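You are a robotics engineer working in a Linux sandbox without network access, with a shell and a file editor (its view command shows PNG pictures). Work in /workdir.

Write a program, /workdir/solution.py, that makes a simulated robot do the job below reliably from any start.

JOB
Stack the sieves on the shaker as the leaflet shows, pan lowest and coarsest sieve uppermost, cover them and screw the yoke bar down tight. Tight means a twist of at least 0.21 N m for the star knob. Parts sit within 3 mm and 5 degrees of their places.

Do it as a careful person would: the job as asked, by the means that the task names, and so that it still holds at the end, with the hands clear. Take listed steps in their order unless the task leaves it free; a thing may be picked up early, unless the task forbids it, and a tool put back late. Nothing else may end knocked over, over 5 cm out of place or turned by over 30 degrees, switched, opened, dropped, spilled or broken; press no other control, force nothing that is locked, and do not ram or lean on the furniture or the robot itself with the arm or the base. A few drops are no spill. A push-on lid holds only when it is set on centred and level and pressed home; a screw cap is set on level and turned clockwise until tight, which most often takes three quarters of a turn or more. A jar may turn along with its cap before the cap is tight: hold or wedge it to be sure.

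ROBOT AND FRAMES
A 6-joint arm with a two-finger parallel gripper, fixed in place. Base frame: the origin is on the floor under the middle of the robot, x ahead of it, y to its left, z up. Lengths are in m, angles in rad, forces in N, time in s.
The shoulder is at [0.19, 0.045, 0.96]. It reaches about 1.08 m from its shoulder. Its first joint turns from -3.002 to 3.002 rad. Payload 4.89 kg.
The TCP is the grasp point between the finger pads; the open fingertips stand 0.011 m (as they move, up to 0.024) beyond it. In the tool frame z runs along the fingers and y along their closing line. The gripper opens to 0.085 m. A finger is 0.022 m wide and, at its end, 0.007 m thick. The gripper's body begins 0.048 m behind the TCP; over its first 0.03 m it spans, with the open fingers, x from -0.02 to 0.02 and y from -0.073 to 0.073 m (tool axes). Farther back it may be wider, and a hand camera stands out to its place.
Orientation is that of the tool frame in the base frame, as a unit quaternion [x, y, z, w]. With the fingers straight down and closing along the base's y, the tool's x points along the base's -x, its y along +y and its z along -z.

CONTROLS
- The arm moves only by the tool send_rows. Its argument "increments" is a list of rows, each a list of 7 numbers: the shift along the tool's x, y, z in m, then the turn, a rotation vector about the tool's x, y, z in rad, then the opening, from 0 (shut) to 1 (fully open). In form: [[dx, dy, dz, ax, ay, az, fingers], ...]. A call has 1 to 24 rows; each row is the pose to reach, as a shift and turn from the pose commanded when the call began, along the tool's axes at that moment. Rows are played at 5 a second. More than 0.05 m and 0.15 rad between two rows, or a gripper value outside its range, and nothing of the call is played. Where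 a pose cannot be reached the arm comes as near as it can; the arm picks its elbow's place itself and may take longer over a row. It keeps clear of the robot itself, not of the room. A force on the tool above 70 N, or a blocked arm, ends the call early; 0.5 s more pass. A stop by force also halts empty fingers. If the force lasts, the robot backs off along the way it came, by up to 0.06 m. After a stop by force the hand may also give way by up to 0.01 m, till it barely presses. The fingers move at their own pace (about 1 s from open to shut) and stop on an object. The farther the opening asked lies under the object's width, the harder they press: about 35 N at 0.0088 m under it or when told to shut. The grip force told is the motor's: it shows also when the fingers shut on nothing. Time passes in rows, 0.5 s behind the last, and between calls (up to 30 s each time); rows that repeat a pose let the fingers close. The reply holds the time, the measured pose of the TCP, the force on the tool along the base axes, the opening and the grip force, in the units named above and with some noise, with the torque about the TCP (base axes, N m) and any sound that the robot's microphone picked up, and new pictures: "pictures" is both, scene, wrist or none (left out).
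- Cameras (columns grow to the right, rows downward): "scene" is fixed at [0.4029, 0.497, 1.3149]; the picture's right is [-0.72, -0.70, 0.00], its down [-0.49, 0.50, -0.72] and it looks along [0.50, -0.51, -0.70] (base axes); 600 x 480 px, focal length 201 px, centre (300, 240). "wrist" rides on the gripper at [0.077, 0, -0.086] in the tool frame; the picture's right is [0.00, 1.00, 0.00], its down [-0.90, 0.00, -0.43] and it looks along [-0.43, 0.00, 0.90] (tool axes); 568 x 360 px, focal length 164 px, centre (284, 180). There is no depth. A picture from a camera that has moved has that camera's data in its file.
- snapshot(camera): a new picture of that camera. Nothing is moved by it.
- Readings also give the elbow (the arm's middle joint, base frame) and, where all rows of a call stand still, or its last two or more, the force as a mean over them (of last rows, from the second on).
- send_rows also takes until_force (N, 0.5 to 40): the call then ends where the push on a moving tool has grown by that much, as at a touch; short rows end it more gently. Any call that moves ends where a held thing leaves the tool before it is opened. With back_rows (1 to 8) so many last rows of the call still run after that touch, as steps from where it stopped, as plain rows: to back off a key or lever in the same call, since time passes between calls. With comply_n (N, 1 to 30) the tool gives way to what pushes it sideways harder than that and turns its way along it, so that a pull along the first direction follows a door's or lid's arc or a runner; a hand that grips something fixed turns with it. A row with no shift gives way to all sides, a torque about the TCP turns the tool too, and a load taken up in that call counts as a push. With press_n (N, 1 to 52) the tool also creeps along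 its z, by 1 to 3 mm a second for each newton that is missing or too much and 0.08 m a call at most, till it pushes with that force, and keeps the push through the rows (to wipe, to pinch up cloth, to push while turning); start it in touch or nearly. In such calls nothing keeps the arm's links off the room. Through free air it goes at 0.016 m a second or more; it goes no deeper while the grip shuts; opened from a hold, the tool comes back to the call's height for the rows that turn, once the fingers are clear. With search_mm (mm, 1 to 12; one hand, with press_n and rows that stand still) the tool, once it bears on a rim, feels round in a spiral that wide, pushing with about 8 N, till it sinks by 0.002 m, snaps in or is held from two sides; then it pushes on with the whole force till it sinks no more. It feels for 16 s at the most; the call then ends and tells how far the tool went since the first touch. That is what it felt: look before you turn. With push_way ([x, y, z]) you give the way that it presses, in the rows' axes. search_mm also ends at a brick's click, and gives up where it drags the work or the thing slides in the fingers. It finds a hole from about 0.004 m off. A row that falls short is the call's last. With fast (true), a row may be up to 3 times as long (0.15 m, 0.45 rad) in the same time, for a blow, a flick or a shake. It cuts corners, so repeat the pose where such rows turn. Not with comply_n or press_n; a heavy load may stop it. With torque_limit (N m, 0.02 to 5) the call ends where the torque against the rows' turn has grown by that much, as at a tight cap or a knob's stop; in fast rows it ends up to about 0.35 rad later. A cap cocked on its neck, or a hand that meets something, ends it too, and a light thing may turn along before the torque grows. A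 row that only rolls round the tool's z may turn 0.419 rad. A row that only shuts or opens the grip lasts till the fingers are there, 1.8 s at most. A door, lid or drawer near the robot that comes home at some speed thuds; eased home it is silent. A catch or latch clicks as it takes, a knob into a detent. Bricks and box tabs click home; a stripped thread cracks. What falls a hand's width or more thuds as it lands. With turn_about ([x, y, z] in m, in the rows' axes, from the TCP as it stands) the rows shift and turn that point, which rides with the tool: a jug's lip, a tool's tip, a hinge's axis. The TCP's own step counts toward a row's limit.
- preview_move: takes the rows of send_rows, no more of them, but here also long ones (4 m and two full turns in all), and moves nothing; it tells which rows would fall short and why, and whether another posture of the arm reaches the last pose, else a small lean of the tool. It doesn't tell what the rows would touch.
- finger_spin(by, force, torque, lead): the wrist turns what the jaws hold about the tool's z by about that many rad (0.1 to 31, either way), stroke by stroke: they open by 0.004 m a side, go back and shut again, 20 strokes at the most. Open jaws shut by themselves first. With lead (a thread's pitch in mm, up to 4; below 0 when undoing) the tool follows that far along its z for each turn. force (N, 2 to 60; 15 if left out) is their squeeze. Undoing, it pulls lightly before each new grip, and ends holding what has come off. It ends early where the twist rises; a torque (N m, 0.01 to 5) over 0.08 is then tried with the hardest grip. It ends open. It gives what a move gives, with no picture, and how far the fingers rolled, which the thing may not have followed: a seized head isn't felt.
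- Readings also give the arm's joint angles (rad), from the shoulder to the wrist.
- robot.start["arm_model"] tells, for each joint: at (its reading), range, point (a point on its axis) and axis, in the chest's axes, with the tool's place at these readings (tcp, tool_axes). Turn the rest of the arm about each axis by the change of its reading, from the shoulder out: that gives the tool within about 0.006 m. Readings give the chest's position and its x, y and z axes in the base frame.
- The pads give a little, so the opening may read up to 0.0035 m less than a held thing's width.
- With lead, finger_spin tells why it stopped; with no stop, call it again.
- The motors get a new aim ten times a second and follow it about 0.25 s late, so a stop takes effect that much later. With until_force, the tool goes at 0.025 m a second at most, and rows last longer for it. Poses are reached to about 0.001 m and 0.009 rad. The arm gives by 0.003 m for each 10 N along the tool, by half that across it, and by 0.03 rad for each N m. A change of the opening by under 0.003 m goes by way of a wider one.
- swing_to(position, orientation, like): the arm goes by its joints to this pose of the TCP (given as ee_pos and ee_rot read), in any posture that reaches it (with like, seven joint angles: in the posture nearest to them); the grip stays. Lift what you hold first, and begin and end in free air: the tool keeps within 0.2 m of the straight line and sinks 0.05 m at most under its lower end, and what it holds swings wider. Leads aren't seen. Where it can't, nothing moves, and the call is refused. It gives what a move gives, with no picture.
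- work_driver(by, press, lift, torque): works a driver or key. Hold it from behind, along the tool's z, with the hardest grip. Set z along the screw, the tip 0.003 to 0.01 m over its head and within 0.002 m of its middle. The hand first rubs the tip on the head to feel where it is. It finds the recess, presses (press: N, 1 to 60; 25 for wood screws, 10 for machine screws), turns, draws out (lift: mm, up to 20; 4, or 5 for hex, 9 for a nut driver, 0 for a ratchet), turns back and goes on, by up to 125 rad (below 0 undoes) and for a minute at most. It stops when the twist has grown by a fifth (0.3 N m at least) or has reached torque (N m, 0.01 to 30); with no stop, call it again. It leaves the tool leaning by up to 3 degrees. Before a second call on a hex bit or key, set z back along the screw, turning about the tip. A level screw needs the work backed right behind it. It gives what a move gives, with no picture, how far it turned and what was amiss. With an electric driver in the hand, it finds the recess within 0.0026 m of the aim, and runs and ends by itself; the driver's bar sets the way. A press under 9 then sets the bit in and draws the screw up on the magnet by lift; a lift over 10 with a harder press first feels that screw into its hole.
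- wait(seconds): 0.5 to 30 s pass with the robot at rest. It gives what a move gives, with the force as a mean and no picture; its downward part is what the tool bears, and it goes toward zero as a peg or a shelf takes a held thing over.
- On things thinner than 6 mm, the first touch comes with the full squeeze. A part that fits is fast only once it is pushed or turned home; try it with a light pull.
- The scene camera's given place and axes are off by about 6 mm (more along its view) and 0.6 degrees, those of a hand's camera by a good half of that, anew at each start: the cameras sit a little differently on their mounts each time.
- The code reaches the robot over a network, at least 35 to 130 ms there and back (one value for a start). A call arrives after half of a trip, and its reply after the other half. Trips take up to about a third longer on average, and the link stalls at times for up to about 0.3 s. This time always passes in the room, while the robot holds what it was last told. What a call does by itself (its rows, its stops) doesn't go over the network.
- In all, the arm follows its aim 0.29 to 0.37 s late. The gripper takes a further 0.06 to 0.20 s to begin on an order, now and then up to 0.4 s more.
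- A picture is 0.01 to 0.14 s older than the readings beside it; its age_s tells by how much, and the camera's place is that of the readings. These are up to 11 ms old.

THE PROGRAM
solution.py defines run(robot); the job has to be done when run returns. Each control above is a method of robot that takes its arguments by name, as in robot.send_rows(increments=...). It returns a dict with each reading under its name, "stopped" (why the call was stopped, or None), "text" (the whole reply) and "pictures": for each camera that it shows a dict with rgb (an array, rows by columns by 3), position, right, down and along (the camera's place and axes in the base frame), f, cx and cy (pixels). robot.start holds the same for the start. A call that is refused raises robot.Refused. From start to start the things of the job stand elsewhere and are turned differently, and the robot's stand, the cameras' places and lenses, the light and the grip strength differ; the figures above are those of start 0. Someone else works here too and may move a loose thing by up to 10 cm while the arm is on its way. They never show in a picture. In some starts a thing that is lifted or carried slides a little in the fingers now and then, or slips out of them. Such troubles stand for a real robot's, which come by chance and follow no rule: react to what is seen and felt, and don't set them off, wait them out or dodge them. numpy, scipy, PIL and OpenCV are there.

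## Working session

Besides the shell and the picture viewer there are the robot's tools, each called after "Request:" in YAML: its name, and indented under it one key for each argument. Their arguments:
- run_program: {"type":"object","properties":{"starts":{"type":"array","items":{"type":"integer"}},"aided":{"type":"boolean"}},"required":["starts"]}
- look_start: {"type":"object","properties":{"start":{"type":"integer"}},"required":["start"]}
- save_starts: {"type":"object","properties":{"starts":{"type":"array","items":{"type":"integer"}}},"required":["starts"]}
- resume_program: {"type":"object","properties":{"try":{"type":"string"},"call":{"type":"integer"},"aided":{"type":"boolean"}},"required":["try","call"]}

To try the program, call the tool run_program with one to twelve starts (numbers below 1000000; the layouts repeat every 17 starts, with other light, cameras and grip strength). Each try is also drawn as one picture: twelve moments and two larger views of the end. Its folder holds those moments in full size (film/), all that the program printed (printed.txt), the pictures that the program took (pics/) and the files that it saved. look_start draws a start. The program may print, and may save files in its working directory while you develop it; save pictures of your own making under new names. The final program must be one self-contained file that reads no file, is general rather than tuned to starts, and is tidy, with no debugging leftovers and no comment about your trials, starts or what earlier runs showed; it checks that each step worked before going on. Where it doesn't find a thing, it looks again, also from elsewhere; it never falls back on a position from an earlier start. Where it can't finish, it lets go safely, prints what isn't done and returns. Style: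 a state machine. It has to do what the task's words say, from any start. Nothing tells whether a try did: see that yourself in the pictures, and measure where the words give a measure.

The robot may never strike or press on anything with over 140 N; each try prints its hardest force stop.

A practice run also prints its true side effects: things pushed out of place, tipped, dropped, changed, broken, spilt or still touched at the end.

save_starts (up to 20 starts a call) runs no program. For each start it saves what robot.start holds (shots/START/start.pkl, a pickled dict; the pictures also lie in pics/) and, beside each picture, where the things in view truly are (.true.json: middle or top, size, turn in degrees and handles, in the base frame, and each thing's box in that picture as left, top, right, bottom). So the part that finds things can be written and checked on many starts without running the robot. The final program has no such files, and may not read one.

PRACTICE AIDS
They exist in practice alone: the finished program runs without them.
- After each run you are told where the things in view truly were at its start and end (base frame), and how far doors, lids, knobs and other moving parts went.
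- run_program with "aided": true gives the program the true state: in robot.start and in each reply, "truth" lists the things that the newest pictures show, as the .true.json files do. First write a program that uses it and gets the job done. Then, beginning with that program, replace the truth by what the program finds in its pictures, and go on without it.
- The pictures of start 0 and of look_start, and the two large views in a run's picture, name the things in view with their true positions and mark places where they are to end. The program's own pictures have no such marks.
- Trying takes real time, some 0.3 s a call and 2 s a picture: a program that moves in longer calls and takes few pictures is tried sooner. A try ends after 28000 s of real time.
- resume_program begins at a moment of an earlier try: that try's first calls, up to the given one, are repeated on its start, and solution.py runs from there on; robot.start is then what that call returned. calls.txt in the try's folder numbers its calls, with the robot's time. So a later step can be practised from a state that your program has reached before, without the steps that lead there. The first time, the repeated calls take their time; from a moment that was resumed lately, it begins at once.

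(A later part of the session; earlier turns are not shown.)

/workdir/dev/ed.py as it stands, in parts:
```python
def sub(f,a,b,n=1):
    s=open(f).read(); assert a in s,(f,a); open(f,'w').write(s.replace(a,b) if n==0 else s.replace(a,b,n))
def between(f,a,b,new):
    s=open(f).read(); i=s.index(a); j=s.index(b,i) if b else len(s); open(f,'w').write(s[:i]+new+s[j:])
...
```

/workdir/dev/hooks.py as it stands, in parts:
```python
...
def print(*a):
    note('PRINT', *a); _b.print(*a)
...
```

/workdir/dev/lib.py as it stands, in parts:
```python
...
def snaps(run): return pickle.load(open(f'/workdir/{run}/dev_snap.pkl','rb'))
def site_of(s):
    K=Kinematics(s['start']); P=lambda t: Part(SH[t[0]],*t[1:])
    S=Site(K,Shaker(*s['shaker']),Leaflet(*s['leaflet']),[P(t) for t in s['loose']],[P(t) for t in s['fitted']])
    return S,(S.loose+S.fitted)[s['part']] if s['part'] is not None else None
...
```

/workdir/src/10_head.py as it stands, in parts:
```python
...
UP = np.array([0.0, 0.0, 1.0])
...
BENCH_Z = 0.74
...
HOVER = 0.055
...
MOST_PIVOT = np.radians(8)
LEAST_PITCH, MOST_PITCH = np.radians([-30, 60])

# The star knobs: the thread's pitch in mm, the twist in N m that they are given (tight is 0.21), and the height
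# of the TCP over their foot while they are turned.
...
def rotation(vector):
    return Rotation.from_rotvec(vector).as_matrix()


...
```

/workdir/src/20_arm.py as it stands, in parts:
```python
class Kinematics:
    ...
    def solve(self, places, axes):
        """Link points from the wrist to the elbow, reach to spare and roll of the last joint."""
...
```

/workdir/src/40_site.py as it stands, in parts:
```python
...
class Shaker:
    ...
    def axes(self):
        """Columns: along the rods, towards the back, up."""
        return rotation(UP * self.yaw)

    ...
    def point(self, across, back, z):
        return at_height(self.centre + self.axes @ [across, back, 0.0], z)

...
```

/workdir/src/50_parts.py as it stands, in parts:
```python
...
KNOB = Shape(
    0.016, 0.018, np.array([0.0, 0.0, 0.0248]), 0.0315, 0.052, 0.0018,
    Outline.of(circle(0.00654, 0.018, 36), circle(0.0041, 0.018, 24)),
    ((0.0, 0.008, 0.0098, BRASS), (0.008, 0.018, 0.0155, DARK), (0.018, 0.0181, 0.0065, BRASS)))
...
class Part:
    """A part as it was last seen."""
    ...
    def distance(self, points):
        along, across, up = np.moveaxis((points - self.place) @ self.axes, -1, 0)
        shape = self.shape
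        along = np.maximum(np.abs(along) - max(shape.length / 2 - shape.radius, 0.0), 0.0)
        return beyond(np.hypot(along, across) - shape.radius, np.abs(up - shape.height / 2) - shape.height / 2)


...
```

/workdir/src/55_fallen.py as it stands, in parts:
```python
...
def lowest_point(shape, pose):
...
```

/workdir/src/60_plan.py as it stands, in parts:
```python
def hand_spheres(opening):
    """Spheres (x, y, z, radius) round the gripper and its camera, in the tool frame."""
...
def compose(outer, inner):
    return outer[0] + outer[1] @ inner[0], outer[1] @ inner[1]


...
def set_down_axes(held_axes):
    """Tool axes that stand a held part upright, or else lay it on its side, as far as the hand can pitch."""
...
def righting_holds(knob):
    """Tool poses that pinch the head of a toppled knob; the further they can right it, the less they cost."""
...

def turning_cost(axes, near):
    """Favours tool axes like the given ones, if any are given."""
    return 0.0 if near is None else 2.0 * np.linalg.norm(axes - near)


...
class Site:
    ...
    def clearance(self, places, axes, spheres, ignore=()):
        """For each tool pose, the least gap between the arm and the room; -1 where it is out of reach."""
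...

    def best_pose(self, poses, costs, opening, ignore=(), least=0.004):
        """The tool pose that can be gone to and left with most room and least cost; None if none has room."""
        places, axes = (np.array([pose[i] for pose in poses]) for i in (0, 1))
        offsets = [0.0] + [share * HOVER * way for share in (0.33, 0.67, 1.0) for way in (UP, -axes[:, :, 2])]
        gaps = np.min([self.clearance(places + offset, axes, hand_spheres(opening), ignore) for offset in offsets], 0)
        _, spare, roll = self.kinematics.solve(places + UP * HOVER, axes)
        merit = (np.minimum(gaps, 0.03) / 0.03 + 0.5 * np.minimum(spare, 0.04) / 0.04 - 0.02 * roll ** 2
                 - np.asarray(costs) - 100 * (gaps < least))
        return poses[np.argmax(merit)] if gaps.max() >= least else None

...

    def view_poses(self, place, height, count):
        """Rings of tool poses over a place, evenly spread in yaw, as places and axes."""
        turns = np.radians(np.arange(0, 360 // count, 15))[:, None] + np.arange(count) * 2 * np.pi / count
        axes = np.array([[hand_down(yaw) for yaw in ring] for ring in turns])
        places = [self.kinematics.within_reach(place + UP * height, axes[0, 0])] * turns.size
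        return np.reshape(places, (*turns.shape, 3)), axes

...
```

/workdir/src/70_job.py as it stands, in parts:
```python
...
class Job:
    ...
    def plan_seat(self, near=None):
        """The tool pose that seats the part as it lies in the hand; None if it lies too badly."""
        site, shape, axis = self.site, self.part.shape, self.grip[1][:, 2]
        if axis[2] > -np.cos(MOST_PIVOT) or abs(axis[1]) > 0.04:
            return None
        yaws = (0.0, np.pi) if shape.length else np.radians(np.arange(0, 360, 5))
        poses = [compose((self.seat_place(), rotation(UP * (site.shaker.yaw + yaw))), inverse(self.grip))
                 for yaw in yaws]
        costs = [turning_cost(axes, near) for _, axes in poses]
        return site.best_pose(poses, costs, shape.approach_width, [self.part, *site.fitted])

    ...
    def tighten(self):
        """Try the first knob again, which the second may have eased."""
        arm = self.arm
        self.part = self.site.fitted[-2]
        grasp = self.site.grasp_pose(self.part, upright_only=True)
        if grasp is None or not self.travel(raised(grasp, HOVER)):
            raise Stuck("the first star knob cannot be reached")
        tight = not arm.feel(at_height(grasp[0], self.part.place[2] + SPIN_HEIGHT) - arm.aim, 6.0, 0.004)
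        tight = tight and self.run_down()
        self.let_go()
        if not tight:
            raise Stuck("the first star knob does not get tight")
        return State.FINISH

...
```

```bash
cd /workdir && cat dev/build.sh dev/lib.py dev/hooks.py; cat src/55_fallen.py; ls runs/022_start0; sed -n 1,200p runs/022_start0/printed.txt
```

```text
#!/bin/bash
# build.sh [final | extra dev files]
cd /workdir
if [ "$1" = final ]; then cat src/*.py > solution.py; else cat src/*.py dev/hooks.py "$@" > solution.py; fi
python3 -c "import ast;ast.parse(open('solution.py').read())" && python3 -c "exec(open('solution.py').read())" && wc -l solution.py
import sys,glob,pickle,os,time
import numpy as np
np.set_printoptions(precision=4,suppress=True,linewidth=170)
exec(compile(''.join(open(f).read() for f in sorted(glob.glob('/workdir/src/*.py'))),'src','exec'),globals())
def load(run,camera=None):
    L=pickle.load(open(f'/workdir/{run}/dev_log.pkl','rb')); camera=camera or Camera(); V=[]
    for e in L[1:]:
        p=(e['reply'].get('pictures') or {}).get('wrist')
        if p is None: continue
        l=e['last']; v=View(p,camera,np.array(l['ee_pos']),Rotation.from_quat(l['ee_rot']).as_matrix(),l['opening'])
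        v.truth=e['reply'].get('truth') or []; v.tag=e['tag']; v.n=e['n']; V.append(v)
    return L,V
def alltruth(V):
    T={}
    for v in V:
        for t in v.truth: T[(t['name'],round(t['centre'][0],2),round(t['centre'][1],2))]=t
    return list(T.values())
def tile(ims,cols,path='/workdir/viz/a.png'):
    H=max(i.shape[0] for i in ims);W=max(i.shape[1] for i in ims)
    ims=[cv2.copyMakeBorder(np.ascontiguousarray(i),0,H-i.shape[0],0,W-i.shape[1],0) for i in ims]
    while len(ims)%cols: ims.append(ims[0]*0)
    cv2.imwrite(path,np.vstack([np.hstack(ims[i:i+cols]) for i in range(0,len(ims),cols)])[...,::-1])
SURVEYS=['runs/010_start16']+sorted(r[9:] for r in glob.glob('/workdir/runs/011_*'))
def loadcal(run):
    c=pickle.load(open('/workdir/dev/cal.pkl','rb'))[run]
    cam=Camera(); cam.mount=c[0]; L,V=load(run,cam)
    cam.grey=bench_grey(V,Shaker(*c[1:3])); [v.refresh() for v in V]
    return L,V,Shaker(*c[1:3]),Leaflet(*c[3:6])
def u8(x,s=130): return np.clip(x*s,0,255).astype(np.uint8)
import json
def oldview(f,opening,cam=None):
    p=json.load(open(f'/workdir/runs/{f[:3]}_start1/pics/{f[4:]}_wrist.json')); p['rgb']=cv2.imread(f'/workdir/runs/{f[:3]}_start1/pics/{f[4:]}_wrist.png')[:,:,::-1].copy()
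    cam=Camera(); cam.mount=np.array([0.0008,0.0006,-0.0015,0.0059,0.005,0.0017]); cam.grey=np.array([140.,140,142])
    C=np.stack([p['right'],p['down'],p['along']],1); Ct=np.array([[0,1,0],[-.903,0,-.43],[-.43,0,.903]]).T
    A=Rotation.from_matrix(C@Ct.T).as_matrix()
    return View(p,cam,np.array(p["position"])-A@np.array([.077,0,-.086]),A,opening)
def kind(n): return {'sieve cover':COVER,'yoke bar':YOKE,'star knob':KNOB,'leaflet':None}.get(n,SIEVE)
def loadrun(run):
    L=pickle.load(open(f'/workdir/{run}/dev_log.pkl','rb')); cam=Camera(); V=[]
    last=[e for e in L if e.get('state')][-1]['state']; cam.mount=last['mount']; cam.grey=last['grey']
    for e in L[1:]:
        p=(e['reply'].get('pictures') or {}).get('wrist')
        if p is None: continue
        l=e['last']; v=View(p,cam,np.array(l['ee_pos']),Rotation.from_quat(l['ee_rot']).as_matrix(),l['opening'])
        v.truth=e['reply'].get('truth') or []; v.tag=e['tag']; v.n=e['n']; v.state=e['state']; V.append(v)
    return L,V,last['shaker'] and Shaker(*last['shaker']),last['leaflet'] and Leaflet(*last['leaflet'])
def target(v):
    T=[t for t in v.truth if kind(t['name'])]
    if not T: return None
    t=min(T,key=lambda t:np.linalg.norm(v.tool_place+v.tool_axes[:,2]*.025-t['centre'])+(0 if t['name'].split()[-1][-3:] in v.state['step'] and (kind(t['name']) is not SIEVE or t['name'].split()[0] in v.state['step'] or 'pan' in t['name']) else 1))
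    foot=np.array([*t['centre'][:2],0.]); h=kind(t['name']).height
    foot[2]=(t['centre'][2]-h/2+sum(t['foot_top_z'])-h)/3
    if abs(foot[2]-.74)<.001: foot[2]=.74
    return t,foot
def overlay(v,shape,pose,s=5,half=70,col=(255,0,255)):
    c=v.project(pose[0]+pose[1][:,2]*shape.height/2).round().astype(int); x0,y0=np.clip(c-half,0,[568-2*half,360-2*half])
    a=cv2.resize(v.raw[y0:y0+2*half,x0:x0+2*half],None,fx=s,fy=s,interpolation=cv2.INTER_CUBIC)
    for q in v.project(pose[0]+shape.outline.seen_from(v,pose).points@pose[1].T): cv2.circle(a,tuple(((q-[x0,y0]+.5)*s).astype(int)),1,col,-1)
    cv2.putText(a,f'{v.n} {v.tag}',(4,14),0,.5,(255,0,0),1); return a
SH=dict(SIEVE=SIEVE,COVER=COVER,YOKE=YOKE,KNOB=KNOB)
def snaps(run): return pickle.load(open(f'/workdir/{run}/dev_snap.pkl','rb'))
def site_of(s):
    K=Kinematics(s['start']); P=lambda t: Part(SH[t[0]],*t[1:])
    S=Site(K,Shaker(*s['shaker']),Leaflet(*s['leaflet']),[P(t) for t in s['loose']],[P(t) for t in s['fitted']])
    return S,(S.loose+S.fitted)[s['part']] if s['part'] is not None else None
def fk(start,q):
    m=start['arm_model']; C=np.array(start['chest axes']); P=np.array(m['point'])@C+start['chest position']; A=np.array(m['axis'])@C
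    P=np.vstack([P,np.array(m['tcp'])@C+start['chest position']])
    for i in range(7):
        R=rotation(A[i]*(q[i]-m['at'][i])); P[i+1:]=(P[i+1:]-P[i])@R.T+P[i]; A[i+1:]=A[i+1:]@R.T
    return P,A


# ---------------- dev only: recording ----------------
import pickle as _pickle, time as _time, traceback as _tb, builtins as _b
TAG = ['']; REC = [None]; JOB = [None]
def _f(x):
    if isinstance(x, np.ndarray): return '[' + ' '.join(f'{v:.4f}' for v in x.ravel()) + ']'
    if isinstance(x, float): return f'{x:.3f}'
    return str(x)
def note(*a):
    r = REC[0]; r.note.write(f"{r.n:4d} t={r.last.get('clock', 0):6.1f} " + ' '.join(map(_f, a)) + '\n'); r.note.flush()
def print(*a):
    note('PRINT', *a); _b.print(*a)
class Recorder:
    def __init__(s, robot):
        s.r = robot; s.start = robot.start; s.Refused = robot.Refused; s.log = []; s.n = 0; REC[0] = s
        s.last = robot.start; s.note = open('dev_log.txt', 'w'); s.now = []
        s.keep('start', {}, robot.start)
    def keep(s, name, kw, r):
        if 'ee_pos' in r: s.last = r
        if r.get('pictures'): s.now = r.get('truth') or []
        j = JOB[0]; state = None
        if j is not None and r.get('pictures'):
            state = dict(mount=j.camera.mount.copy(), grey=j.camera.grey, grip=j.grip, step=j.steps[0].name if j.steps else '', part=j.part and j.part.pose,
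                         shaker=j.site and (j.site.shaker.centre, j.site.shaker.yaw), leaflet=j.site and (j.site.leaflet.foot, j.site.leaflet.yaw, j.site.leaflet.half_width))
        s.log.append(dict(n=s.n, call=name, tag=TAG[0], state=state, kw={k: v for k, v in kw.items() if k != 'increments'}, rows=len(kw.get('increments', [])), reply={k: v for k, v in r.items() if k != 'truth' or r.get('pictures')}, last={k: v for k, v in s.last.items() if k not in ('pictures', 'truth')}))
        if name not in ('start', 'snapshot') and (r.get('stopped') or r.get('sound') or name == 'finger_spin'):
            note('   ', name, {k: v for k, v in kw.items() if k != 'increments'}, 'stopped:', (r.get("stopped") or "").replace('the force on the tool changed by as much as was asked; the commanded pose now lies on the row', 'touch#').split('#')[0][:120], "sound:", r.get('sound'), np.array(r['ee_pos']), r['opening'], r['force'], r['moment'], r['text'].split('chest axes')[-1].split('\n', 1)[-1].replace('\n', ' | ') if name == 'finger_spin' else '')
    def __getattr__(s, name):
        def f(**kw):
            r = getattr(s.r, name)(**kw); s.n += 1; s.keep(name, kw, r); return r
        return f
    def save(s):
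        _pickle.dump(s.log, open('dev_log.pkl', 'wb')); _pickle.dump(SNAP, open('dev_snap.pkl', 'wb')); s.note.close()
def _truth(place):
    T = [t for t in REC[0].now if t['name'] != 'leaflet']
    if not T: return ''
    t = min(T, key=lambda t: np.linalg.norm(np.array(t['centre']) - place - [0, 0, t['size'][2] / 2]))
    return f"truth {t['name']} d=" + _f(place - [t['centre'][0], t['centre'][1], t['centre'][2] - t['size'][2] / 2]) + f" tilt {t['tilt']}"
SNAP = []
_SH = dict(SIEVE=SIEVE, COVER=COVER, YOKE=YOKE, KNOB=KNOB)
def _snap(j, name):
    if j.site is None: return
    P = lambda p: ([k for k, v in _SH.items() if v is p.shape][0], p.place.copy(), p.axes.copy(), p.score, p.name)
    s = j.site; allp = s.loose + s.fitted
    SNAP.append(dict(n=REC[0].n, state=name, steps=len(j.steps), loose=[P(p) for p in s.loose], fitted=[P(p) for p in s.fitted], part=allp.index(j.part) if j.part in allp else None,
        grip=j.grip, grip_quality=j.grip_quality, suspects=list(j.suspects), mount=j.camera.mount.copy(), grey=j.camera.grey, shaker=(s.shaker.centre, s.shaker.yaw), leaflet=(s.leaflet.foot, s.leaflet.yaw, s.leaflet.half_width),
        aim=j.arm.pose, fingers=j.arm.fingers, start={k: REC[0].start[k] for k in ('arm_model', 'chest axes', 'chest position')}))
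def _wrap_state(name):
    f = getattr(Job, name)
    def g(self):
        _snap(self, name); TAG[0] = name; t0 = _time.process_time(); note('==', name, self.steps[0].name if self.steps else '')
        r = f(self)
        if _time.process_time() - t0 > 2: note('    cpu', _time.process_time() - t0)
        if name in ('survey', 'search', 'adjust') and self.site: note('   ', self.suspects, [(p.name, np.round(p.place[:2], 3).tolist(), round(float(p.score), 2)) for p in self.site.loose], self.site.shaker.centre, self.camera.mount)
        return r
    setattr(Job, name, g)
for _s in State: _wrap_state(_s.name.lower())
_fit_pose = fit_pose
def fit_pose(views, shape, pose, freedoms, pivot=None):
    p, q = _fit_pose(views, shape, pose, freedoms, pivot); A = views[0].tool_axes
    note('    fit', len(freedoms), 'q', float(q), p[0], 'moved(tool)', (p[0] - pose[0]) @ A, 'rot', np.degrees(rotation_vector(p[1] @ pose[1].T) @ A).round(1).tolist(), _truth(p[0]))
    return p, q
_press = Arm.press
def _press2(self, *a, **k):
    r = _press(self, *a, **k); j = JOB[0]
    if j and j.grip is not None: note('    press sank', round(r * 1e3, 1), 'foot-seat', ((j.held_pose()[0] - j.seat_place()) * 1e3).round(1).tolist(), 'F', self.reading.get('mean force'))
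    return r
Arm.press = _press2
_cg = Job.check_grip
def _cg2(self):
    g = self.grip; r = _cg(self)
    note('    grip', r, 'slid', ((self.grip[0] - g[0]) * 1e3).round(1).tolist(), (self.grip[0] * 1e3).round(1).tolist(), np.degrees(self.grip[1][:2, 2]).round(1).tolist(), _truth(self.held_pose()[0])); return r
Job.check_grip = _cg2
_loc = Finder.locate
def _loc2(self, shape, middle):
    p = _loc(self, shape, middle); note('    locate from', middle, 'score', float(p.score), 'middle', p.middle, 'axis', p.axes[:, 2], _truth(p.middle - UP * shape.height / 2)); return p
Finder.locate = _loc2
_init = Job.__init__
def _init2(self, robot):
    _init(self, robot); JOB[0] = self
Job.__init__ = _init2
_run = run
def run(robot):
    rec = Recorder(robot)
    try: _run(rec)
    except Exception: note(_tb.format_exc()); _b.print(_tb.format_exc()[-150:])
    finally: note('END'); rec.save()


def along_axis(axis):
    """Axes of a round part whose own axis points the given way; the second one is level."""
    return rotation(UP * np.arctan2(axis[1], axis[0])) @ rotation([0.0, np.arccos(np.clip(axis[2], -1, 1)), 0.0])


def directions(count):
    """Unit vectors spread evenly over the sphere, from straight up to straight down."""
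    heights = np.linspace(1.0, -1.0, count)
    return np.array([np.sqrt(1 - z * z) * unit(2.39996 * i) + UP * z for i, z in enumerate(heights)])


def lattice(reach, steps):
    offsets = np.linspace(-reach, reach, 2 * steps + 1)
    return np.stack(np.meshgrid(offsets, offsets, offsets), axis=-1).reshape(-1, 3)


def lowest_point(shape, pose):
    place, axes = pose
    if shape.length:
        halves = np.array([shape.length / 2, shape.radius, shape.height / 2])
        return place[2] + halves[2] * axes[2, 2] - halves @ np.abs(axes[2])
    return place[2] + min(z * axes[2, 2] - radius * np.hypot(*axes[:2, 2])
                          for low, high, radius, _ in shape.drums for z in (low, high))


def paint(view, shape, pose):
    """A patch that tells where a round part looks brass, where dark, and what lies just outside it.

    Returns the patch and the pixel of its corner.
    """
    place, axes = pose
    level = (view.place - place) @ axes[:, 2]

    def ring(radius, z):
        return view.project(place + circle(radius, z, 20)[0] @ axes.T)

    layers = [(np.vstack([ring(radius, low), ring(radius, high)]), colour) for low, high, radius, colour
              in sorted(shape.drums, key=lambda drum: -abs((drum[0] + drum[1]) / 2 - level))]
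    pixels = np.vstack([layer[0] for layer in layers])
    corner = np.floor(pixels.min(axis=0)) - 4
    width, height = np.minimum(np.ceil(pixels.max(axis=0)) + 5 - corner, 250).astype(int)
    patch = np.zeros((height, width, 3), np.uint8)

    def fill(image, points, colour):
        cv2.fillConvexPoly(image, cv2.convexHull(np.round(16 * (points - corner)).astype(np.int32)), colour, 8, 4)
        return image

    for points, colour in layers:
        fill(patch, points, (*colour, 1))
    if shape is SIEVE and not 0.0 < level < shape.height:
        mouth = ring(0.039, shape.height) if level > 0 else ring(0.035, 0.0)
        floor = fill(np.zeros((height, width), np.uint8), ring(0.035, MESH_Z), 1)
        patch[fill(np.zeros_like(floor), mouth, 1) & floor > 0, 0] = 0
    patch[..., 2] = cv2.dilate(patch[..., 2], np.ones((7, 7), np.uint8)) - patch[..., 2]
    return patch.astype(np.float32), corner


def signs(rgb):
    """How brass and how dark the pixels are, each from -1 to 1."""
    brass = np.clip(brassiness(rgb) / 0.06 - 1.6, -1.0, 1.0)
    dark = np.clip((0.68 - brightness(rgb)) / 0.14, -1.0, 1.0)
    return brass, np.minimum.reduce([dark, -brass, np.clip(2.0 - tealness(rgb) / 0.025, -1.0, 1.0)])


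class Finder:
    """Finds a round part that lies in any attitude, by comparing painted patches with views from several sides."""

    MARGIN = 250

    def __init__(self, views, solids):
        self.views, self.images = views, []
        for view in views:
            brass, dark = signs(view.rgb)
            image = np.dstack([brass, dark, -np.maximum(np.maximum(brass, dark), 0.0)])
            image *= view.free_of(solids)[..., None]
            self.images.append(np.pad(image.astype(np.float32), [(self.MARGIN,) * 2] * 2 + [(0, 0)]))

    def agreement(self, shape, middle, axis, offsets):
        """For a part moved by each offset, the area that bears it out; and the area that it covers."""
        pose = middle - axis * shape.height / 2, along_axis(axis)
        borne, covered = np.zeros(len(offsets)), 1e-12
        for view, image in zip(self.views, self.images):
            if not view.sees(view.project(middle)):
                continue
            patch, corner = paint(view, shape, pose)
            corners = view.project(middle + offsets) - view.project(middle) + corner + self.MARGIN
            corners = np.clip(corners, 0, np.array(image.shape[1::-1]) - patch.shape[1::-1] - 2)
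            left, top = corners.min(axis=0).astype(int)
            right, bottom = corners.max(axis=0).astype(int) + patch.shape[1::-1] + 2
            sums = cv2.matchTemplate(image[top:bottom, left:right], patch, cv2.TM_CCORR)
            pixel_area = np.sum((view.place - middle) ** 2) / view.focal ** 2
            borne += pixel_area * view.sample(sums, (corners - [left, top])[None])[0]
            covered += pixel_area * patch[..., :2].sum()
        return borne, covered

    def best(self, shape, middle, axes, offsets):
        results = []
        for axis in axes:
            borne, covered = self.agreement(shape, middle, axis, offsets)
            floor = BENCH_Z - 0.003 - lowest_point(shape, (middle - axis * shape.height / 2, along_axis(axis)))
            borne[offsets[:, 2] < min(floor, offsets[:, 2].max())] = -1.0
            results.append((borne.max(), borne.max() / covered, middle + offsets[np.argmax(borne)], axis))
        return sorted(results, key=lambda result: -result[0])

    def locate(self, shape, middle):
        """The part near a place; its score is the share of its picture that the views bear out."""
        starts = self.best(shape, middle, directions(120), lattice(0.9 * shape.radius, 8))
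        results = []
        for sense in (1, -1):
            result = next(start for start in starts if sense * start[3] @ starts[0][3] > 0)
            for turn in (0.24, 0.16, 0.1, 0.06, 0.04):
                _, _, middle, axis = result
                tilts = rotation(np.array([turn * unit(a) for a in np.radians(np.arange(0, 360, 45))]))
                axes = [axis, *(tilts[:, :, 2] @ along_axis(axis).T)]
                result = self.best(shape, middle, axes, lattice(turn * shape.radius + 0.001, 4))[0]
            results.append(result)
        _, score, middle, axis = max(results, key=lambda result: result[0])
        return Part(shape, middle - axis * shape.height / 2, along_axis(axis), score)


def right_way_up(view, part):
    """Whether a part on the bench looks more like standing upright than upside down."""
    if part.shape is not KNOB:
        return True
    return Finder([view], []).best(part.shape, part.middle, [UP, -UP], lattice(0.003, 2))[0][3][2] > 0


def come_to_rest(part):
    """Take a part that is found close to one of its resting poses on the bench to be in that pose."""
    shape, axis, middle = part.shape, part.axes[:, 2], part.middle
    for rest in (UP, -UP, unit(np.arctan2(axis[1], axis[0]))):
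        pose = middle - rest * shape.height / 2, along_axis(rest)
        gap = lowest_point(shape, pose) - BENCH_Z
        if rest @ axis > np.cos(0.005 / shape.radius) and abs(gap) < 0.005:
            part.place, part.axes = pose[0] - UP * gap, pose[1]
    return part
calls.txt
dev_log.pkl
dev_log.txt
dev_snap.pkl
film
film.png
pics
printed.txt
solution.py
pan: the hand leans too much to fit it
pan: it slipped out of the fingers
pan: there is no room to take hold of it
pan: the hand leans too much to fit it
pan: it slipped out of the fingers
pan: the fingers did not get hold of it
pan: the hand leans too much to fit it
pan: it slipped out of the fingers
gravel sieve: it slipped out of the fingers
cover: it slipped out of the fingers
star knob: it slipped out of the fingers
star knob: it is not upright yet
star knob: it is not upright yet
star knob: it is not upright yet
star knob: it is not upright yet
star knob: it is not upright yet
star knob: it is not upright yet
star knob: it is not upright yet
star knob: it is not upright yet
star knob: it is not upright yet
star knob: it is not upright yet
star knob: it is not upright yet
star knob: it is not upright yet
star knob: it is not upright yet
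star knob: it is not upright yet
Cannot go on: it is not upright yet
Not done: fit the star knob
```

```bash
cd /workdir && cat src/50_parts.py
```

```text
@dataclass
class Outline:
    """Points on a part's edges with their tangents; those that are one-sided show only towards the camera."""
    points: np.ndarray
    tangents: np.ndarray
    outward: np.ndarray
    one_sided: np.ndarray

    @staticmethod
    def of(*edges):
        points, outward = (np.vstack([edge[i] for edge in edges]) for i in (0, 1))
        one_sided = np.concatenate([np.full(len(edge[0]), len(edge) > 2) for edge in edges])
        return Outline(points, np.cross(UP, outward), outward, one_sided)

    def seen_from(self, view, pose):
        place, axes = pose
        points = place + self.points @ axes.T
        sight = view.place - points
        facing = np.sum(sight * (self.outward @ axes.T), axis=1) > 0.25 * np.linalg.norm(sight, axis=1)
        keep = facing | ~self.one_sided
        return Outline(self.points[keep], self.tangents[keep], self.outward[keep], self.one_sided[keep])


@dataclass(eq=False)
class Shape:
    """A kind of part. Its frame has the origin in the middle of its foot and z up.

    The grip is the place of the TCP when the part is held, the width is what lies between the pads, and the
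    funnel is how far off its place the part still slides in. A round part is made of drums: each has a lower
    and an upper height, a radius and a colour.
    """
    radius: float
    height: float
    grip: np.ndarray
    width: float
    approach_width: float
    funnel: float
    outline: Outline
    drums: tuple = ()
    length: float = 0.0


def yoke_hole(side):
    points, outward = circle(0.0049, 0.016, 24)
    return points + [side * ROD_OFFSET, 0.0, 0.0], outward


BRASS, DARK, PAINTED = (1, 0), (0, 1), (0, 0)
MESH_Z, KNOB_HEAD_Z = 0.010, 0.013

SIEVE = Shape(
    0.042, 0.033, np.array([0.0, 0.0392, 0.037]), 0.0049, 0.030, 0.003,
    Outline.of(circle(0.0417, 0.033, 90), circle(0.0393, 0.033, 90), (*circle(0.0411, 0.0153, 90), "near side"),
               (*circle(0.0399, 0.0117, 60), "near side")),
    ((0.0, 0.015, 0.039, BRASS), (0.015, 0.031, 0.0411, PAINTED), (0.031, 0.033, 0.0417, BRASS)))
COVER = Shape(
    0.042, 0.031, np.array([0.0, 0.0, 0.035]), 0.0315, 0.055, 0.003,
    Outline.of(circle(0.0417, 0.0108, 120), (*circle(0.0153, 0.010, 48), "near side")),
    ((0.0, 0.008, 0.038, BRASS), (0.008, 0.0108, 0.0417, BRASS), (0.0108, 0.031, 0.0155, DARK)))
YOKE = Shape(
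    0.012, 0.016, np.array([0.0, 0.0, 0.0255]), 0.024, 0.048, 0.0018,
    Outline.of(rectangle((0.156, 0.024), 0.016, (30, 10)), yoke_hole(1), yoke_hole(-1)), length=0.156)
KNOB = Shape(
    0.016, 0.018, np.array([0.0, 0.0, 0.0248]), 0.0315, 0.052, 0.0018,
    Outline.of(circle(0.00654, 0.018, 36), circle(0.0041, 0.018, 24)),
    ((0.0, 0.008, 0.0098, BRASS), (0.008, 0.018, 0.0155, DARK), (0.018, 0.0181, 0.0065, BRASS)))

# The sieves from the finest to the coarsest, with the colours of their bands.
BAND_COLOURS = {"dust sieve": (0.28, 0.32, 0.55), "sand sieve": (0.30, 0.50, 0.29),
                "grit sieve": (0.90, 0.71, 0.21), "gravel sieve": (0.68, 0.30, 0.26)}
SIEVE_NAMES = ["pan", *BAND_COLOURS]
SIEVE_PITCH, SKIRT = 0.025, 0.008


@dataclass(eq=False)
class Part:
    """A part as it was last seen."""
    shape: Shape
    place: np.ndarray
    axes: np.ndarray
    score: float = 0.0
    name: str = ""

    @property
    def pose(self):
        return self.place, self.axes

    @property
    def middle(self):
        return self.place + self.axes[:, 2] * self.shape.height / 2

    @property
    def tilt(self):
        return np.arccos(np.clip(self.axes[2, 2], -1.0, 1.0))

    @property
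    def standing(self):
        """Whether it stands upright on the bench."""
        return self.tilt < 0.01 and abs(self.place[2] - BENCH_Z) < 0.001

    def distance(self, points):
        along, across, up = np.moveaxis((points - self.place) @ self.axes, -1, 0)
        shape = self.shape
        along = np.maximum(np.abs(along) - max(shape.length / 2 - shape.radius, 0.0), 0.0)
        return beyond(np.hypot(along, across) - shape.radius, np.abs(up - shape.height / 2) - shape.height / 2)


class Mosaic:
    """Views blended on a level raster, leaving out whatever the given solids hide."""

    def __init__(self, views, grid, solids):
        self.grid, self.views, self.masks = grid, views, [view.free_of(solids) for view in views]

    def at(self, height):
        """Colours at a height over the bench, and where they are known."""
        points, total, weights = self.grid.points(BENCH_Z + height), 0.0, 1e-9
        for view, mask in zip(self.views, self.masks):
            pixels, sight = view.project(points), view.place - points
            weight = view.sees(pixels, mask) * sight[..., 2] ** 3 / np.linalg.norm(sight, axis=-1) ** 5
            total, weights = total + view.sample(view.rgb, pixels) * weight[..., None], weights + weight
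        return (total / weights[..., None]).astype(np.float32), weights > 0.3

    def ring_means(self, image, known, inner, outer, sectors):
        """Means over the sectors of a ring round each cell, sorted; unknown sectors take the whole ring's mean."""
        x, y = self.grid.kernel_axes(outer)
        ring = (np.hypot(x, y) >= inner) & (np.hypot(x, y) <= outer)
        sector = np.floor((np.arctan2(y, x) / (2 * np.pi) + 0.51) * sectors) % sectors
        sums = np.array([mean_under(image * known, ring & (sector == k)) for k in range(sectors)])
        shares = np.array([mean_under(known, ring & (sector == k)) for k in range(sectors)])
        whole = sums.mean(axis=0) / np.maximum(shares.mean(axis=0), 0.6)
        return np.sort(np.where(shares > 0.5, sums / np.maximum(shares, 0.5), whole), axis=0)

    def sieve_score(self):
        rgb, known = self.at(SIEVE.height)
        brass = np.clip(brassiness(rgb), 0.0, 0.25) / 0.25
        rim = self.ring_means(brass, known, 0.0365, 0.0415, 12)
        round_it = self.ring_means(brass, known, 0.0445, 0.050, 12)
        return rim[:6].mean(axis=0) - round_it[:9].mean(axis=0), None

    def cover_score(self):
        rgb, known = self.at(0.009)
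        brass = np.clip(brassiness(rgb), 0.0, 0.25) / 0.25
        disc = np.minimum(*(self.ring_means(brass, known, inner, inner + 0.008, 12)[3:9].mean(axis=0)
                            for inner in (0.021, 0.032)))
        round_it = self.ring_means(brass, known, 0.044, 0.050, 12)[:9].mean(axis=0)
        rgb, known = self.at(COVER.height)
        handle = self.ring_means(np.clip(brassiness(rgb) / 0.25, 0.0, 1.0), known, 0.0, 0.013, 1)[0]
        return (disc - round_it - handle) * known, None

    def knob_score(self):
        rgb, known = self.at(KNOB.height)
        light, brass = brightness(rgb), np.clip(brassiness(rgb), 0.0, 0.2) / 0.2
        body = self.ring_means(light, known, 0.009, 0.014, 6)[-2]
        bench = self.ring_means(light, known, 0.022, 0.030, 8)[2]
        insert = self.ring_means(brass, known, 0.003, 0.007, 1)[0] - self.ring_means(brass, known, 0.01, 0.015, 1)[0]
        return np.sqrt(np.clip(1.0 - body / (bench + 0.05), 0.0, 0.5) * 2 * np.clip(insert, 0.0, 1.0)) * known, None

    def yoke_score(self):
        rgb, known = self.at(YOKE.height)
        light, grid = brightness(rgb), self.grid
        face = self.ring_means(light, known, 0.0065, 0.0105, 6)[0]
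        hole = self.ring_means(light, known, 0.0, 0.0035, 1)[0]
        plain = np.clip(2.0 - 12 * np.abs(self.ring_means(brassiness(rgb), known, 0.0, 0.0105, 1)[0]), 0.0, 1.0)
        holes = (np.clip(1.0 - hole / (face + 0.03), 0.0, 0.4) / 0.4 * plain * known * (face > 0.4)).astype(np.float32)
        steps = [np.diff(np.log(light + 0.1), axis=axis, prepend=0) * known for axis in (1, 0)]
        best, yaws = np.zeros_like(holes), np.zeros_like(holes)
        for yaw in np.radians(np.arange(0, 180, 1.5)):
            shift = unit(yaw)[:2] * ROD_OFFSET / grid.cell
            first, second = (cv2.warpAffine(holes, np.c_[np.eye(2), side * shift], holes.shape[::-1])
                             for side in (1, -1))
            score = np.sqrt(first * second)
            if score.max() > 0.2:
                along, across = map(np.abs, grid.kernel_axes(0.08, yaw))
                edges = np.clip(np.abs(steps[1] * np.cos(yaw) - steps[0] * np.sin(yaw)) / 0.06, 0.0, 1.0)
                sides = mean_under(edges, (along < 0.075) & (np.abs(across - 0.012) < 0.002))
                middle = mean_under(edges, (along < 0.052) & (across < 0.007))
                score = np.sqrt(score * np.clip(1.3 * (sides - middle), 0.0, 1.0))
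                yaws[score > best] = yaw
                best = np.maximum(best, score)
        return best, yaws

    def heaps(self, shape, height):
        """How much the cells look like the middle of a brass or dark thing of the shape's size."""
        rgb, known = self.at(height)
        marked = np.maximum(*signs(rgb)) / 2 + 0.5
        inside = self.ring_means(marked, known, 0.0, 0.85 * shape.radius, 1)[0]
        round_it = self.ring_means(marked, known, 1.2 * shape.radius + 0.005, 1.2 * shape.radius + 0.013, 8)
        return (inside - round_it[:6].mean(axis=0)) * known

    def find(self, shape, count, least):
        """The best matches of a shape standing on the bench."""
        score, yaws = {SIEVE: self.sieve_score, COVER: self.cover_score, KNOB: self.knob_score,
                       YOKE: self.yoke_score}[shape]()
        found, points = [], self.grid.points(BENCH_Z)
        while len(found) < count and score.max() > least:
            index = peak(score)
            yaw = 0.0 if yaws is None else yaws[index]
            found.append(Part(shape, points[index], rotation(UP * yaw), score[index]))
            score[np.linalg.norm(points - points[index], axis=-1) < max(1.7 * shape.radius, shape.length / 2)] = 0.0
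        return found


def moved(pose, twists, pivot):
    """Poses reached by shifts and turns (rows of six numbers, base axes) about a pivot."""
    turns = rotation(twists[..., 3:])
    return pivot + turns @ (pose[0] - pivot) + twists[..., :3], turns @ pose[1]


def edge_support(view, outline, pose, places, axes):
    """How well the outline lies on the picture's edges, for many poses near the given one."""
    points = pose[0] + outline.points @ pose[1].T
    along = view.project(points + 1e-4 * outline.tangents @ pose[1].T) - view.project(points)
    normals = 0.9 * along[:, ::-1] * [1, -1] / np.linalg.norm(along, axis=1, keepdims=True)
    support = []
    for first in range(0, len(places), 2000):
        chunk = slice(first, first + 2000)
        pixels = view.project(places[chunk, None] + outline.points @ np.swapaxes(axes[chunk], 1, 2))
        step = view.sample(view.soft, pixels + normals) - view.sample(view.soft, pixels - normals)
        support.append(np.sum(np.minimum(np.linalg.norm(step, axis=2) / 0.15, 1.0) * view.sees(pixels), axis=1))
    return np.concatenate(support)


def fit_pose(views, shape, pose, freedoms, pivot=None):
    """Move a pose so that the shape's edges match the views.

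    Each freedom is a twist, the farthest that the pose may have moved that way, and the number of steps in
    which it is searched to either side. Returns the pose and the share of the edges that bear it out.
    """
    pivot = pose[0] if pivot is None else pivot
    twists = np.array([twist for twist, _ in freedoms])
    outlines = [shape.outline.seen_from(view, pose) for view in views]
    trials = np.stack(np.meshgrid(*[np.arange(-steps, steps + 1) / max(steps, 1) for _, steps in freedoms]), axis=-1)
    trials = trials.reshape(-1, len(freedoms))
    support = sum(edge_support(view, outline, pose, *moved(pose, trials @ twists, pivot))
                  for view, outline in zip(views, outlines))
    amounts = trials[np.argmax(support * (1 - 0.03 * np.sum(trials ** 2, axis=1)))]

    def misfit(candidate):
        place, axes = moved(pose, candidate @ twists, pivot)
        return np.concatenate([np.sum((view.project(place + points @ axes.T) - pixels) * normals, axis=1)
                               for view, points, pixels, normals in traces])

    for span in (1.5, 1.25, 1.0):
        place, axes = moved(pose, amounts @ twists, pivot)
        traces, visible = [], 0
        for view, outline in zip(views, outlines):
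            points = place + outline.points @ axes.T
            pixels, normals, strength = trace(view, points, outline.tangents @ axes.T, outline.outward @ axes.T,
                                              view.soft, "any edge", span)
            good = (strength > 0.025) & (np.linalg.norm(pixels - view.project(points), axis=1) < span - 0.15)
            traces.append((view, outline.points[good], pixels[good], normals[good]))
            visible += view.sees(view.project(points)).sum()
        amounts = least_squares(lambda a: np.r_[misfit(a), 0.3 * a], amounts, bounds=(-1.5, 1.5),
                                loss="soft_l1", f_scale=0.25).x
    return moved(pose, amounts @ twists, pivot), np.sum(np.abs(misfit(amounts)) < 0.6) / max(visible, 40)


def slide(direction, reach, steps=0):
    return np.r_[direction * reach, np.zeros(3)], steps


def swivel(axis, reach, steps=0):
    return np.r_[np.zeros(3), axis * reach], steps


def fit_level(views, part, reach=0.007):
    """Refine the pose of a part that stands level at a known height."""
    freedoms = [slide(axis, reach, 10) for axis in np.eye(3)[:2]]
    if part.shape.length:
        freedoms.append(swivel(UP, 0.05, 5))
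    (part.place, part.axes), part.score = fit_pose(views, part.shape, part.pose, freedoms)
    return part


def correct_mount(views, sieve):
    """Shift the camera on its mount so that two opposite views put a sieve at one place on the bench."""
    fits = [fit_pose([view], SIEVE, fit_level([view], replace(sieve)).pose, [slide(a, 0.004, 4) for a in np.eye(3)])
            for view in views]
    (first, _), (second, _) = (pose for pose, _ in fits)
    error = at_height((first - second) / 2, (first[2] + second[2]) / 2 - BENCH_Z)
    if min(quality for _, quality in fits) < 0.55 or np.linalg.norm(error) > 0.005:
        return False
    views[0].camera.mount = views[0].camera.mount - np.r_[error @ views[0].given_axes, np.zeros(3)]
    return True


def fit_in_hand(view, shape, pose, pivoting):
    """Refine the pose of a held part, which may have slid along the fingers or even pivoted between the pads."""
    across, closing, along = view.tool_axes.T
    freedoms = [slide(along, 0.014, 24), slide(closing, 0.001, 1)]
    if pivoting:
        freedoms += [slide(across, 0.008, 10), swivel(closing, 0.3, 8)]
    return fit_pose([view], shape, pose, freedoms, view.tool_place)


def between_pads(shape, grip):
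    """A grip as seen, set right along the closing line, where the pads leave the part no play."""
    place, axes = grip
    axis = axes[:, 2]
    pinched = place + axis * ((fingertip_depth(shape.width) - 0.008 - place[2]) / axis[2])
    return place - [0.0, pinched[1] + shape.grip[1], 0.0], axes


def sieve_likeness(views, pose):
    """How much a sieve looks like each of the stack: the pan has a brass floor, the others a coloured band."""
    steepest = max(views, key=lambda view: view.sees(view.project(pose[0])) * (
        (view.place - pose[0]) @ pose[1][:, 2] / np.linalg.norm(view.place - pose[0])))
    floor = steepest.project(pose[0] + np.vstack([circle(r, 0.012, 16)[0] for r in (0.005, 0.012)]) @ pose[1].T)
    solid = np.mean(brassiness(steepest.sample(steepest.rgb, floor[None])[0]) > 0.12)
    colours = band_colours(views, pose)
    hues = np.array([(1.0, 1.0, 1.0), *BAND_COLOURS.values()])
    gaps = np.linalg.norm((colours / colours.sum(axis=1, keepdims=True))[:, None]
                          - hues / hues.sum(axis=1, keepdims=True), axis=2)
    votes = np.bincount(np.argmin(gaps, axis=1), minlength=len(hues))[1:]
    return np.r_[solid, (1.0 - solid) * votes / (votes.sum() + 0.1 * len(colours))]


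def band_colours(views, pose):
    """Colours on a sieve's band, from the places at which the band shows broadest."""
    outward = circle(1.0, 0.0, 90)[1] @ pose[1].T
    colours, breadths = [], []
    for view in views:
        low, middle, high = (pose[0] + outward * 0.0415 + pose[1][:, 2] * z for z in (0.020, 0.026, 0.032))
        along = view.project(middle + 1e-4 * np.cross(pose[1][:, 2], outward)) - view.project(middle)
        rise = view.project(high) - view.project(low)
        breadth = np.abs(rise[:, 0] * along[:, 1] - rise[:, 1] * along[:, 0]) / np.linalg.norm(along, axis=1)
        pixels = view.project(middle)
        breadths.append(breadth * view.sees(pixels) * (np.sum((view.place - middle) * outward, axis=1) > 0))
        colours.append(view.sample(view.rgb, pixels[None])[0])
    colours, breadths = np.vstack(colours), np.concatenate(breadths)
    return colours[breadths >= 0.55 * breadths.max()] + 0.01
```

```bash
cd /workdir && cat > dev/t7.py <<'E'
exec(open('/workdir/dev/lib.py').read())
S=snaps('runs/022_start0')
for s in S:
    if s['n']<335 or s['n']>400: continue
    site,part=site_of(s)
    line=f"{s['n']} {s['state']}"
    if part is not None:
        line+=f" place {part.place} axis {part.axes[:,2]}"
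        if s['grip'] is not None: line+=f" grip axis {s['grip'][1][:,2]}"
    print(line)
    if s['state']=='approach' and part is not None and 0.3<part.tilt<2.5:
        H=list(righting_holds(part)); H.sort(key=lambda h:h[1])
        for pose,c in H[:6]:
            pl,ax=pose[0][None],pose[1][None]
            _,spare,roll=site.kinematics.solve(pl,ax)
            print('    cost',round(c,2),'z',pose[1][:,2],'spare',spare,'roll',roll,'gap',[site.clearance(pl+o,ax,hand_spheres(KNOB.approach_width),[part])[0].round(3) for o in (0,UP*HOVER,-ax[0][:,2]*HOVER)])
print(site.shaker.centre,site.shaker.yaw,site.kinematics.base)
E
python3 dev/t7.py | cut -c1-200 | head -50
```

```text
336 approach place [0.3567 0.162  0.74  ] axis [0. 0. 1.]
339 examine
348 approach place [0.4179 0.1868 0.7581] axis [-0. -0. -1.]
350 grasp place [0.4179 0.1868 0.7581] axis [-0. -0. -1.]
356 set_down place [0.4179 0.1868 0.7581] axis [-0. -0. -1.] grip axis [ 0.4986 -0.0053  0.8668]
361 examine
370 approach place [0.4291 0.1883 0.7555] axis [-0.7688 -0.6394  0.    ]
    cost 0.52 z [ 0.3844  0.3197 -0.866 ] spare [0.0091] roll [-0.771] gap [np.float64(0.036), np.float64(0.091), np.float64(-1.0)]
    cost 1.05 z [ 0.6658  0.5538 -0.5   ] spare [-0.0149] roll [2.0914] gap [np.float64(-1.0), np.float64(-1.0), np.float64(-1.0)]
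    cost 6.28 z [-0.  0. -1.] spare [0.1441] roll [2.572] gap [np.float64(0.042), np.float64(0.097), np.float64(0.097)]
    cost 6.28 z [-0.  0. -1.] spare [0.1441] roll [-0.5696] gap [np.float64(0.042), np.float64(0.097), np.float64(0.097)]
    cost 6.54 z [-0.199  -0.1655 -0.9659] spare [0.2174] roll [2.6684] gap [np.float64(0.04), np.float64(0.095), np.float64(0.093)]
    cost 6.54 z [ 0.199   0.1655 -0.9659] spare [0.0722] roll [2.4737] gap [np.float64(0.04), np.float64(0.095), np.float64(0.093)]
372 grasp place [0.4291 0.1883 0.7555] axis [-0.7688 -0.6394  0.    ]
378 set_down place [0.4291 0.1883 0.7555] axis [-0.7688 -0.6394  0.    ] grip axis [1.     0.0041 0.0019]
383 examine
392 approach place [0.4314 0.1872 0.7555] axis [-0.7852 -0.6193  0.    ]
    cost 0.52 z [ 0.3926  0.3096 -0.866 ] spare [0.0103] roll [-0.7379] gap [np.float64(0.036), np.float64(0.091), np.float64(-1.0)]
    cost 1.05 z [ 0.68    0.5363 -0.5   ] spare [-0.0099] roll [2.1582] gap [np.float64(-1.0), np.float64(-1.0), np.float64(-1.0)]
    cost 6.28 z [-0.  0. -1.] spare [0.1456] roll [2.595] gap [np.float64(0.042), np.float64(0.097), np.float64(0.097)]
    cost 6.28 z [-0.  0. -1.] spare [0.1456] roll [-0.5466] gap [np.float64(0.042), np.float64(0.097), np.float64(0.097)]
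    cost 6.54 z [-0.2032 -0.1603 -0.9659] spare [0.2193] roll [2.6877] gap [np.float64(0.04), np.float64(0.095), np.float64(0.093)]
    cost 6.54 z [ 0.2032  0.1603 -0.9659] spare [0.0734] roll [2.501] gap [np.float64(0.04), np.float64(0.095), np.float64(0.093)]
394 grasp place [0.4314 0.1872 0.7555] axis [-0.7852 -0.6193  0.    ]
400 set_down place [0.4314 0.1872 0.7555] axis [-0.7852 -0.6193  0.    ] grip axis [ 1.     -0.0016  0.0012]
[0.6701 0.0336 0.    ] 5.498914787546948 [0.0601 0.0001 0.96  ]
```

```bash
cd /workdir && cat > /tmp/e.py <<'E'
exec(open('/workdir/dev/ed.py').read())
between(L,'    def best_pose(self','    def view_poses(self','''    def ranked(self, poses, costs, opening, ignore=(), least=0.004):
        """The tool poses that can be gone to and left, those with most room and least cost first."""
        places, axes = (np.array([pose[i] for pose in poses]) for i in (0, 1))
        offsets = [0.0] + [share * HOVER * way for share in (0.33, 0.67, 1.0) for way in (UP, -axes[:, :, 2])]
        gaps = np.min([self.clearance(places + offset, axes, hand_spheres(opening), ignore) for offset in offsets], 0)
        _, spare, roll = self.kinematics.solve(places + UP * HOVER, axes)
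        merit = np.minimum(gaps, 0.03) / 0.03 + 0.5 * np.minimum(spare, 0.04) / 0.04 - 0.02 * roll ** 2 - costs
        return [poses[i] for i in np.argsort(-merit) if gaps[i] >= least]

    def grasp_pose(self, part, most_cost=np.inf, near=None):
        """A tool pose at which to shut the fingers on a part; None if there is none with room."""
        options = (righting_holds if part.shape is KNOB and part.tilt > 0.2 else holds)(part)
        options = [(pose, cost + turning_cost(pose[1], near)) for pose, cost in options if cost < most_cost]
        return first(options and self.ranked(*zip(*options), part.shape.approach_width, [part]))

    def set_down_pose(self, part, grip, near):
        """A tool pose that puts a held part on the bench nearby, so that it can be taken again with a good hold."""
        shape = part.shape
        turned = [rotation(UP * yaw) @ set_down_axes(grip[1]) for yaw in np.radians(np.arange(0, 360, 20))]
        costs = [0.1 * turning_cost(axes, near) for axes in turned]
        foot_z = BENCH_Z - lowest_point(shape, (np.zeros(3), turned[0] @ grip[1]))
        spots = np.array([self.shaker.point(across, back, foot_z) for across in np.arange(-0.44, 0.45, 0.02)
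                          for back in np.arange(-0.12, 0.11, 0.02)])
        room = self.distance(spots, [part]) - max(shape.radius, shape.length / 2)
        merit = 3 * np.minimum(room, 0.05) - np.linalg.norm(spots - part.place, axis=1)
        reach = np.linalg.norm((spots - self.kinematics.base)[:, :2], axis=1)
        usable = (room > 0.025) & (reach > 0.46) & (reach < 0.84)
        without_part = replace(self, loose=[other for other in self.loose if other is not part])
        for spot in spots[usable][np.argsort(-merit[usable])]:
            poses = [(spot - axes @ grip[0], axes) for axes in turned]
            for tool in self.ranked(poses, costs, shape.approach_width, [part], 0.012)[:5]:
                if without_part.grasp_pose(Part(shape, *compose(tool, grip)), GOOD_HOLD):
                    return tool
        return None

''')
sub(L,'def turning_cost(','''def first(options):
    return options[0] if options else None


def turning_cost(''')
sub(J,'return site.best_pose(poses, costs, shape.approach_width, [self.part, *site.fitted])','return first(site.ranked(poses, costs, shape.approach_width, [self.part, *site.fitted]))')
sub(J,'grasp_pose(self.part, upright_only=True)','grasp_pose(self.part, GOOD_HOLD)')
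sub(H,'LEAST_PITCH, MOST_PITCH = np.radians([-30, 60])\n','LEAST_PITCH, MOST_PITCH = np.radians([-30, 60])\nGOOD_HOLD = 1.4\n')
E
python3 /tmp/e.py; cat dev/ed.py; grep -n "first" src/*.py | grep -v '"""' | cut -c1-140
cat > dev/t7.py <<'E'
exec(open('/workdir/dev/lib.py').read())
S=snaps('runs/022_start0')
for s in S:
    if s['n'] not in (348,356,378): continue
    site,part=site_of(s)
    if s['state']=='approach':
        H=sorted(righting_holds(part),key=lambda h:h[1]); print([round(c,2) for _,c in H[::30]]); continue
    t=time.time(); tool=site.set_down_pose(part,s['grip'],s['aim'][1]); tr=Part(KNOB,*compose(tool,s['grip']))
    print(time.time()-t,tool[0],tr.axes[:,2],tr.place)
E
python3 dev/t7.py
```

```text
def sub(f,a,b,n=1):
    s=open(f).read(); assert a in s,(f,a); open(f,'w').write(s.replace(a,b) if n==0 else s.replace(a,b,n))
def between(f,a,b,new):
    s=open(f).read(); i=s.index(a); j=s.index(b,i) if b else len(s); open(f,'w').write(s[:i]+new+s[j:])
H,A,V,S,P,F,L,J=['/workdir/src/'+x for x in ('10_head.py','20_arm.py','30_view.py','40_site.py','50_parts.py','55_fallen.py','60_plan.py','70_job.py')]
src/20_arm.py:121:        for first in range(0, len(places), self.MAX_ROWS):
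src/20_arm.py:122:            chunk = slice(first, first + self.MAX_ROWS)
src/20_arm.py:126:            if first + self.MAX_ROWS >= len(places):
src/40_site.py:59:    first: View
src/40_site.py:61:    first_pixels: np.ndarray
src/40_site.py:66:        (place_a, axes_a), (place_b, axes_b) = self.first.pose(mount), self.second.pose(mount)
src/40_site.py:67:        a, b = self.first.rays(self.first_pixels, mount), self.second.rays(self.second_pixels, mount)
src/40_site.py:70:        return self.first.focal * (np.cross(a, b) @ baseline) / np.linalg.norm(slope, axis=1)
src/40_site.py:74:        a, b = self.first.rays(self.first_pixels), self.second.rays(self.second_pixels)
src/40_site.py:77:        depth = np.sum(np.cross(self.second.place - self.first.place, b) * normal, axis=1) / square
src/40_site.py:79:        return self.first.place + a * depth[:, None], sine
src/40_site.py:92:    for i, (first, first_pixels, first_descriptions) in enumerate(features):
src/40_site.py:95:                              for a, b in cv2.BFMatcher().knnMatch(first_descriptions, second_descriptions, k=2)
src/40_site.py:97:            matches = Matches(first, second, first_pixels[pairs[:, 0]], second_pixels[pairs[:, 1]])
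src/40_site.py:99:            good = (np.abs(matches.misfit(first.camera.mount)) < 6) & (heights > -0.05) & (heights < 0.32)
src/40_site.py:101:                found.append(Matches(first, second, matches.first_pixels[good], matches.second_pixels[good]))
src/40_site.py:174:        points.append(places[(np.abs(pair.misfit(pair.first.camera.mount)) < 0.8) & (sines > 0.15)])
src/50_parts.py:171:            first, second = (cv2.warpAffine(holes, np.c_[np.eye(2), side * shift], holes.shape[::-1])
src/50_parts.py:173:            score = np.sqrt(first * second)
src/50_parts.py:217:    for first in range(0, len(places), 2000):
src/50_parts.py:218:        chunk = slice(first, first + 2000)
src/50_parts.py:281:    (first, _), (second, _) = (pose for pose, _ in fits)
src/50_parts.py:282:    error = at_height((first - second) / 2, (first[2] + second[2]) / 2 - BENCH_Z)
src/60_plan.py:81:def first(options):
src/60_plan.py:144:        return first(options and self.ranked(*zip(*options), part.shape.approach_width, [part]))
src/70_job.py:235:        return first(site.ranked(poses, costs, shape.approach_width, [self.part, *site.fitted]))
src/70_job.py:486:            raise Stuck("the first star knob cannot be reached")
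src/70_job.py:491:            raise Stuck("the first star knob does not get tight")
[np.float64(6.81), np.float64(6.81), np.float64(7.33), np.float64(7.59), np.float64(8.12), np.float64(8.38), np.float64(8.9), np.float64(8.9), np.float64(9.69)]
0.023875713348388672 [0.4904 0.1964 0.7595] [-0.4984 -0.8669 -0.0016] [0.4861 0.189  0.7555]
0.022287845611572266 [0.4756 0.1801 0.7744] [-0.7691 -0.6391  0.    ] [0.4861 0.189  0.7555]
```

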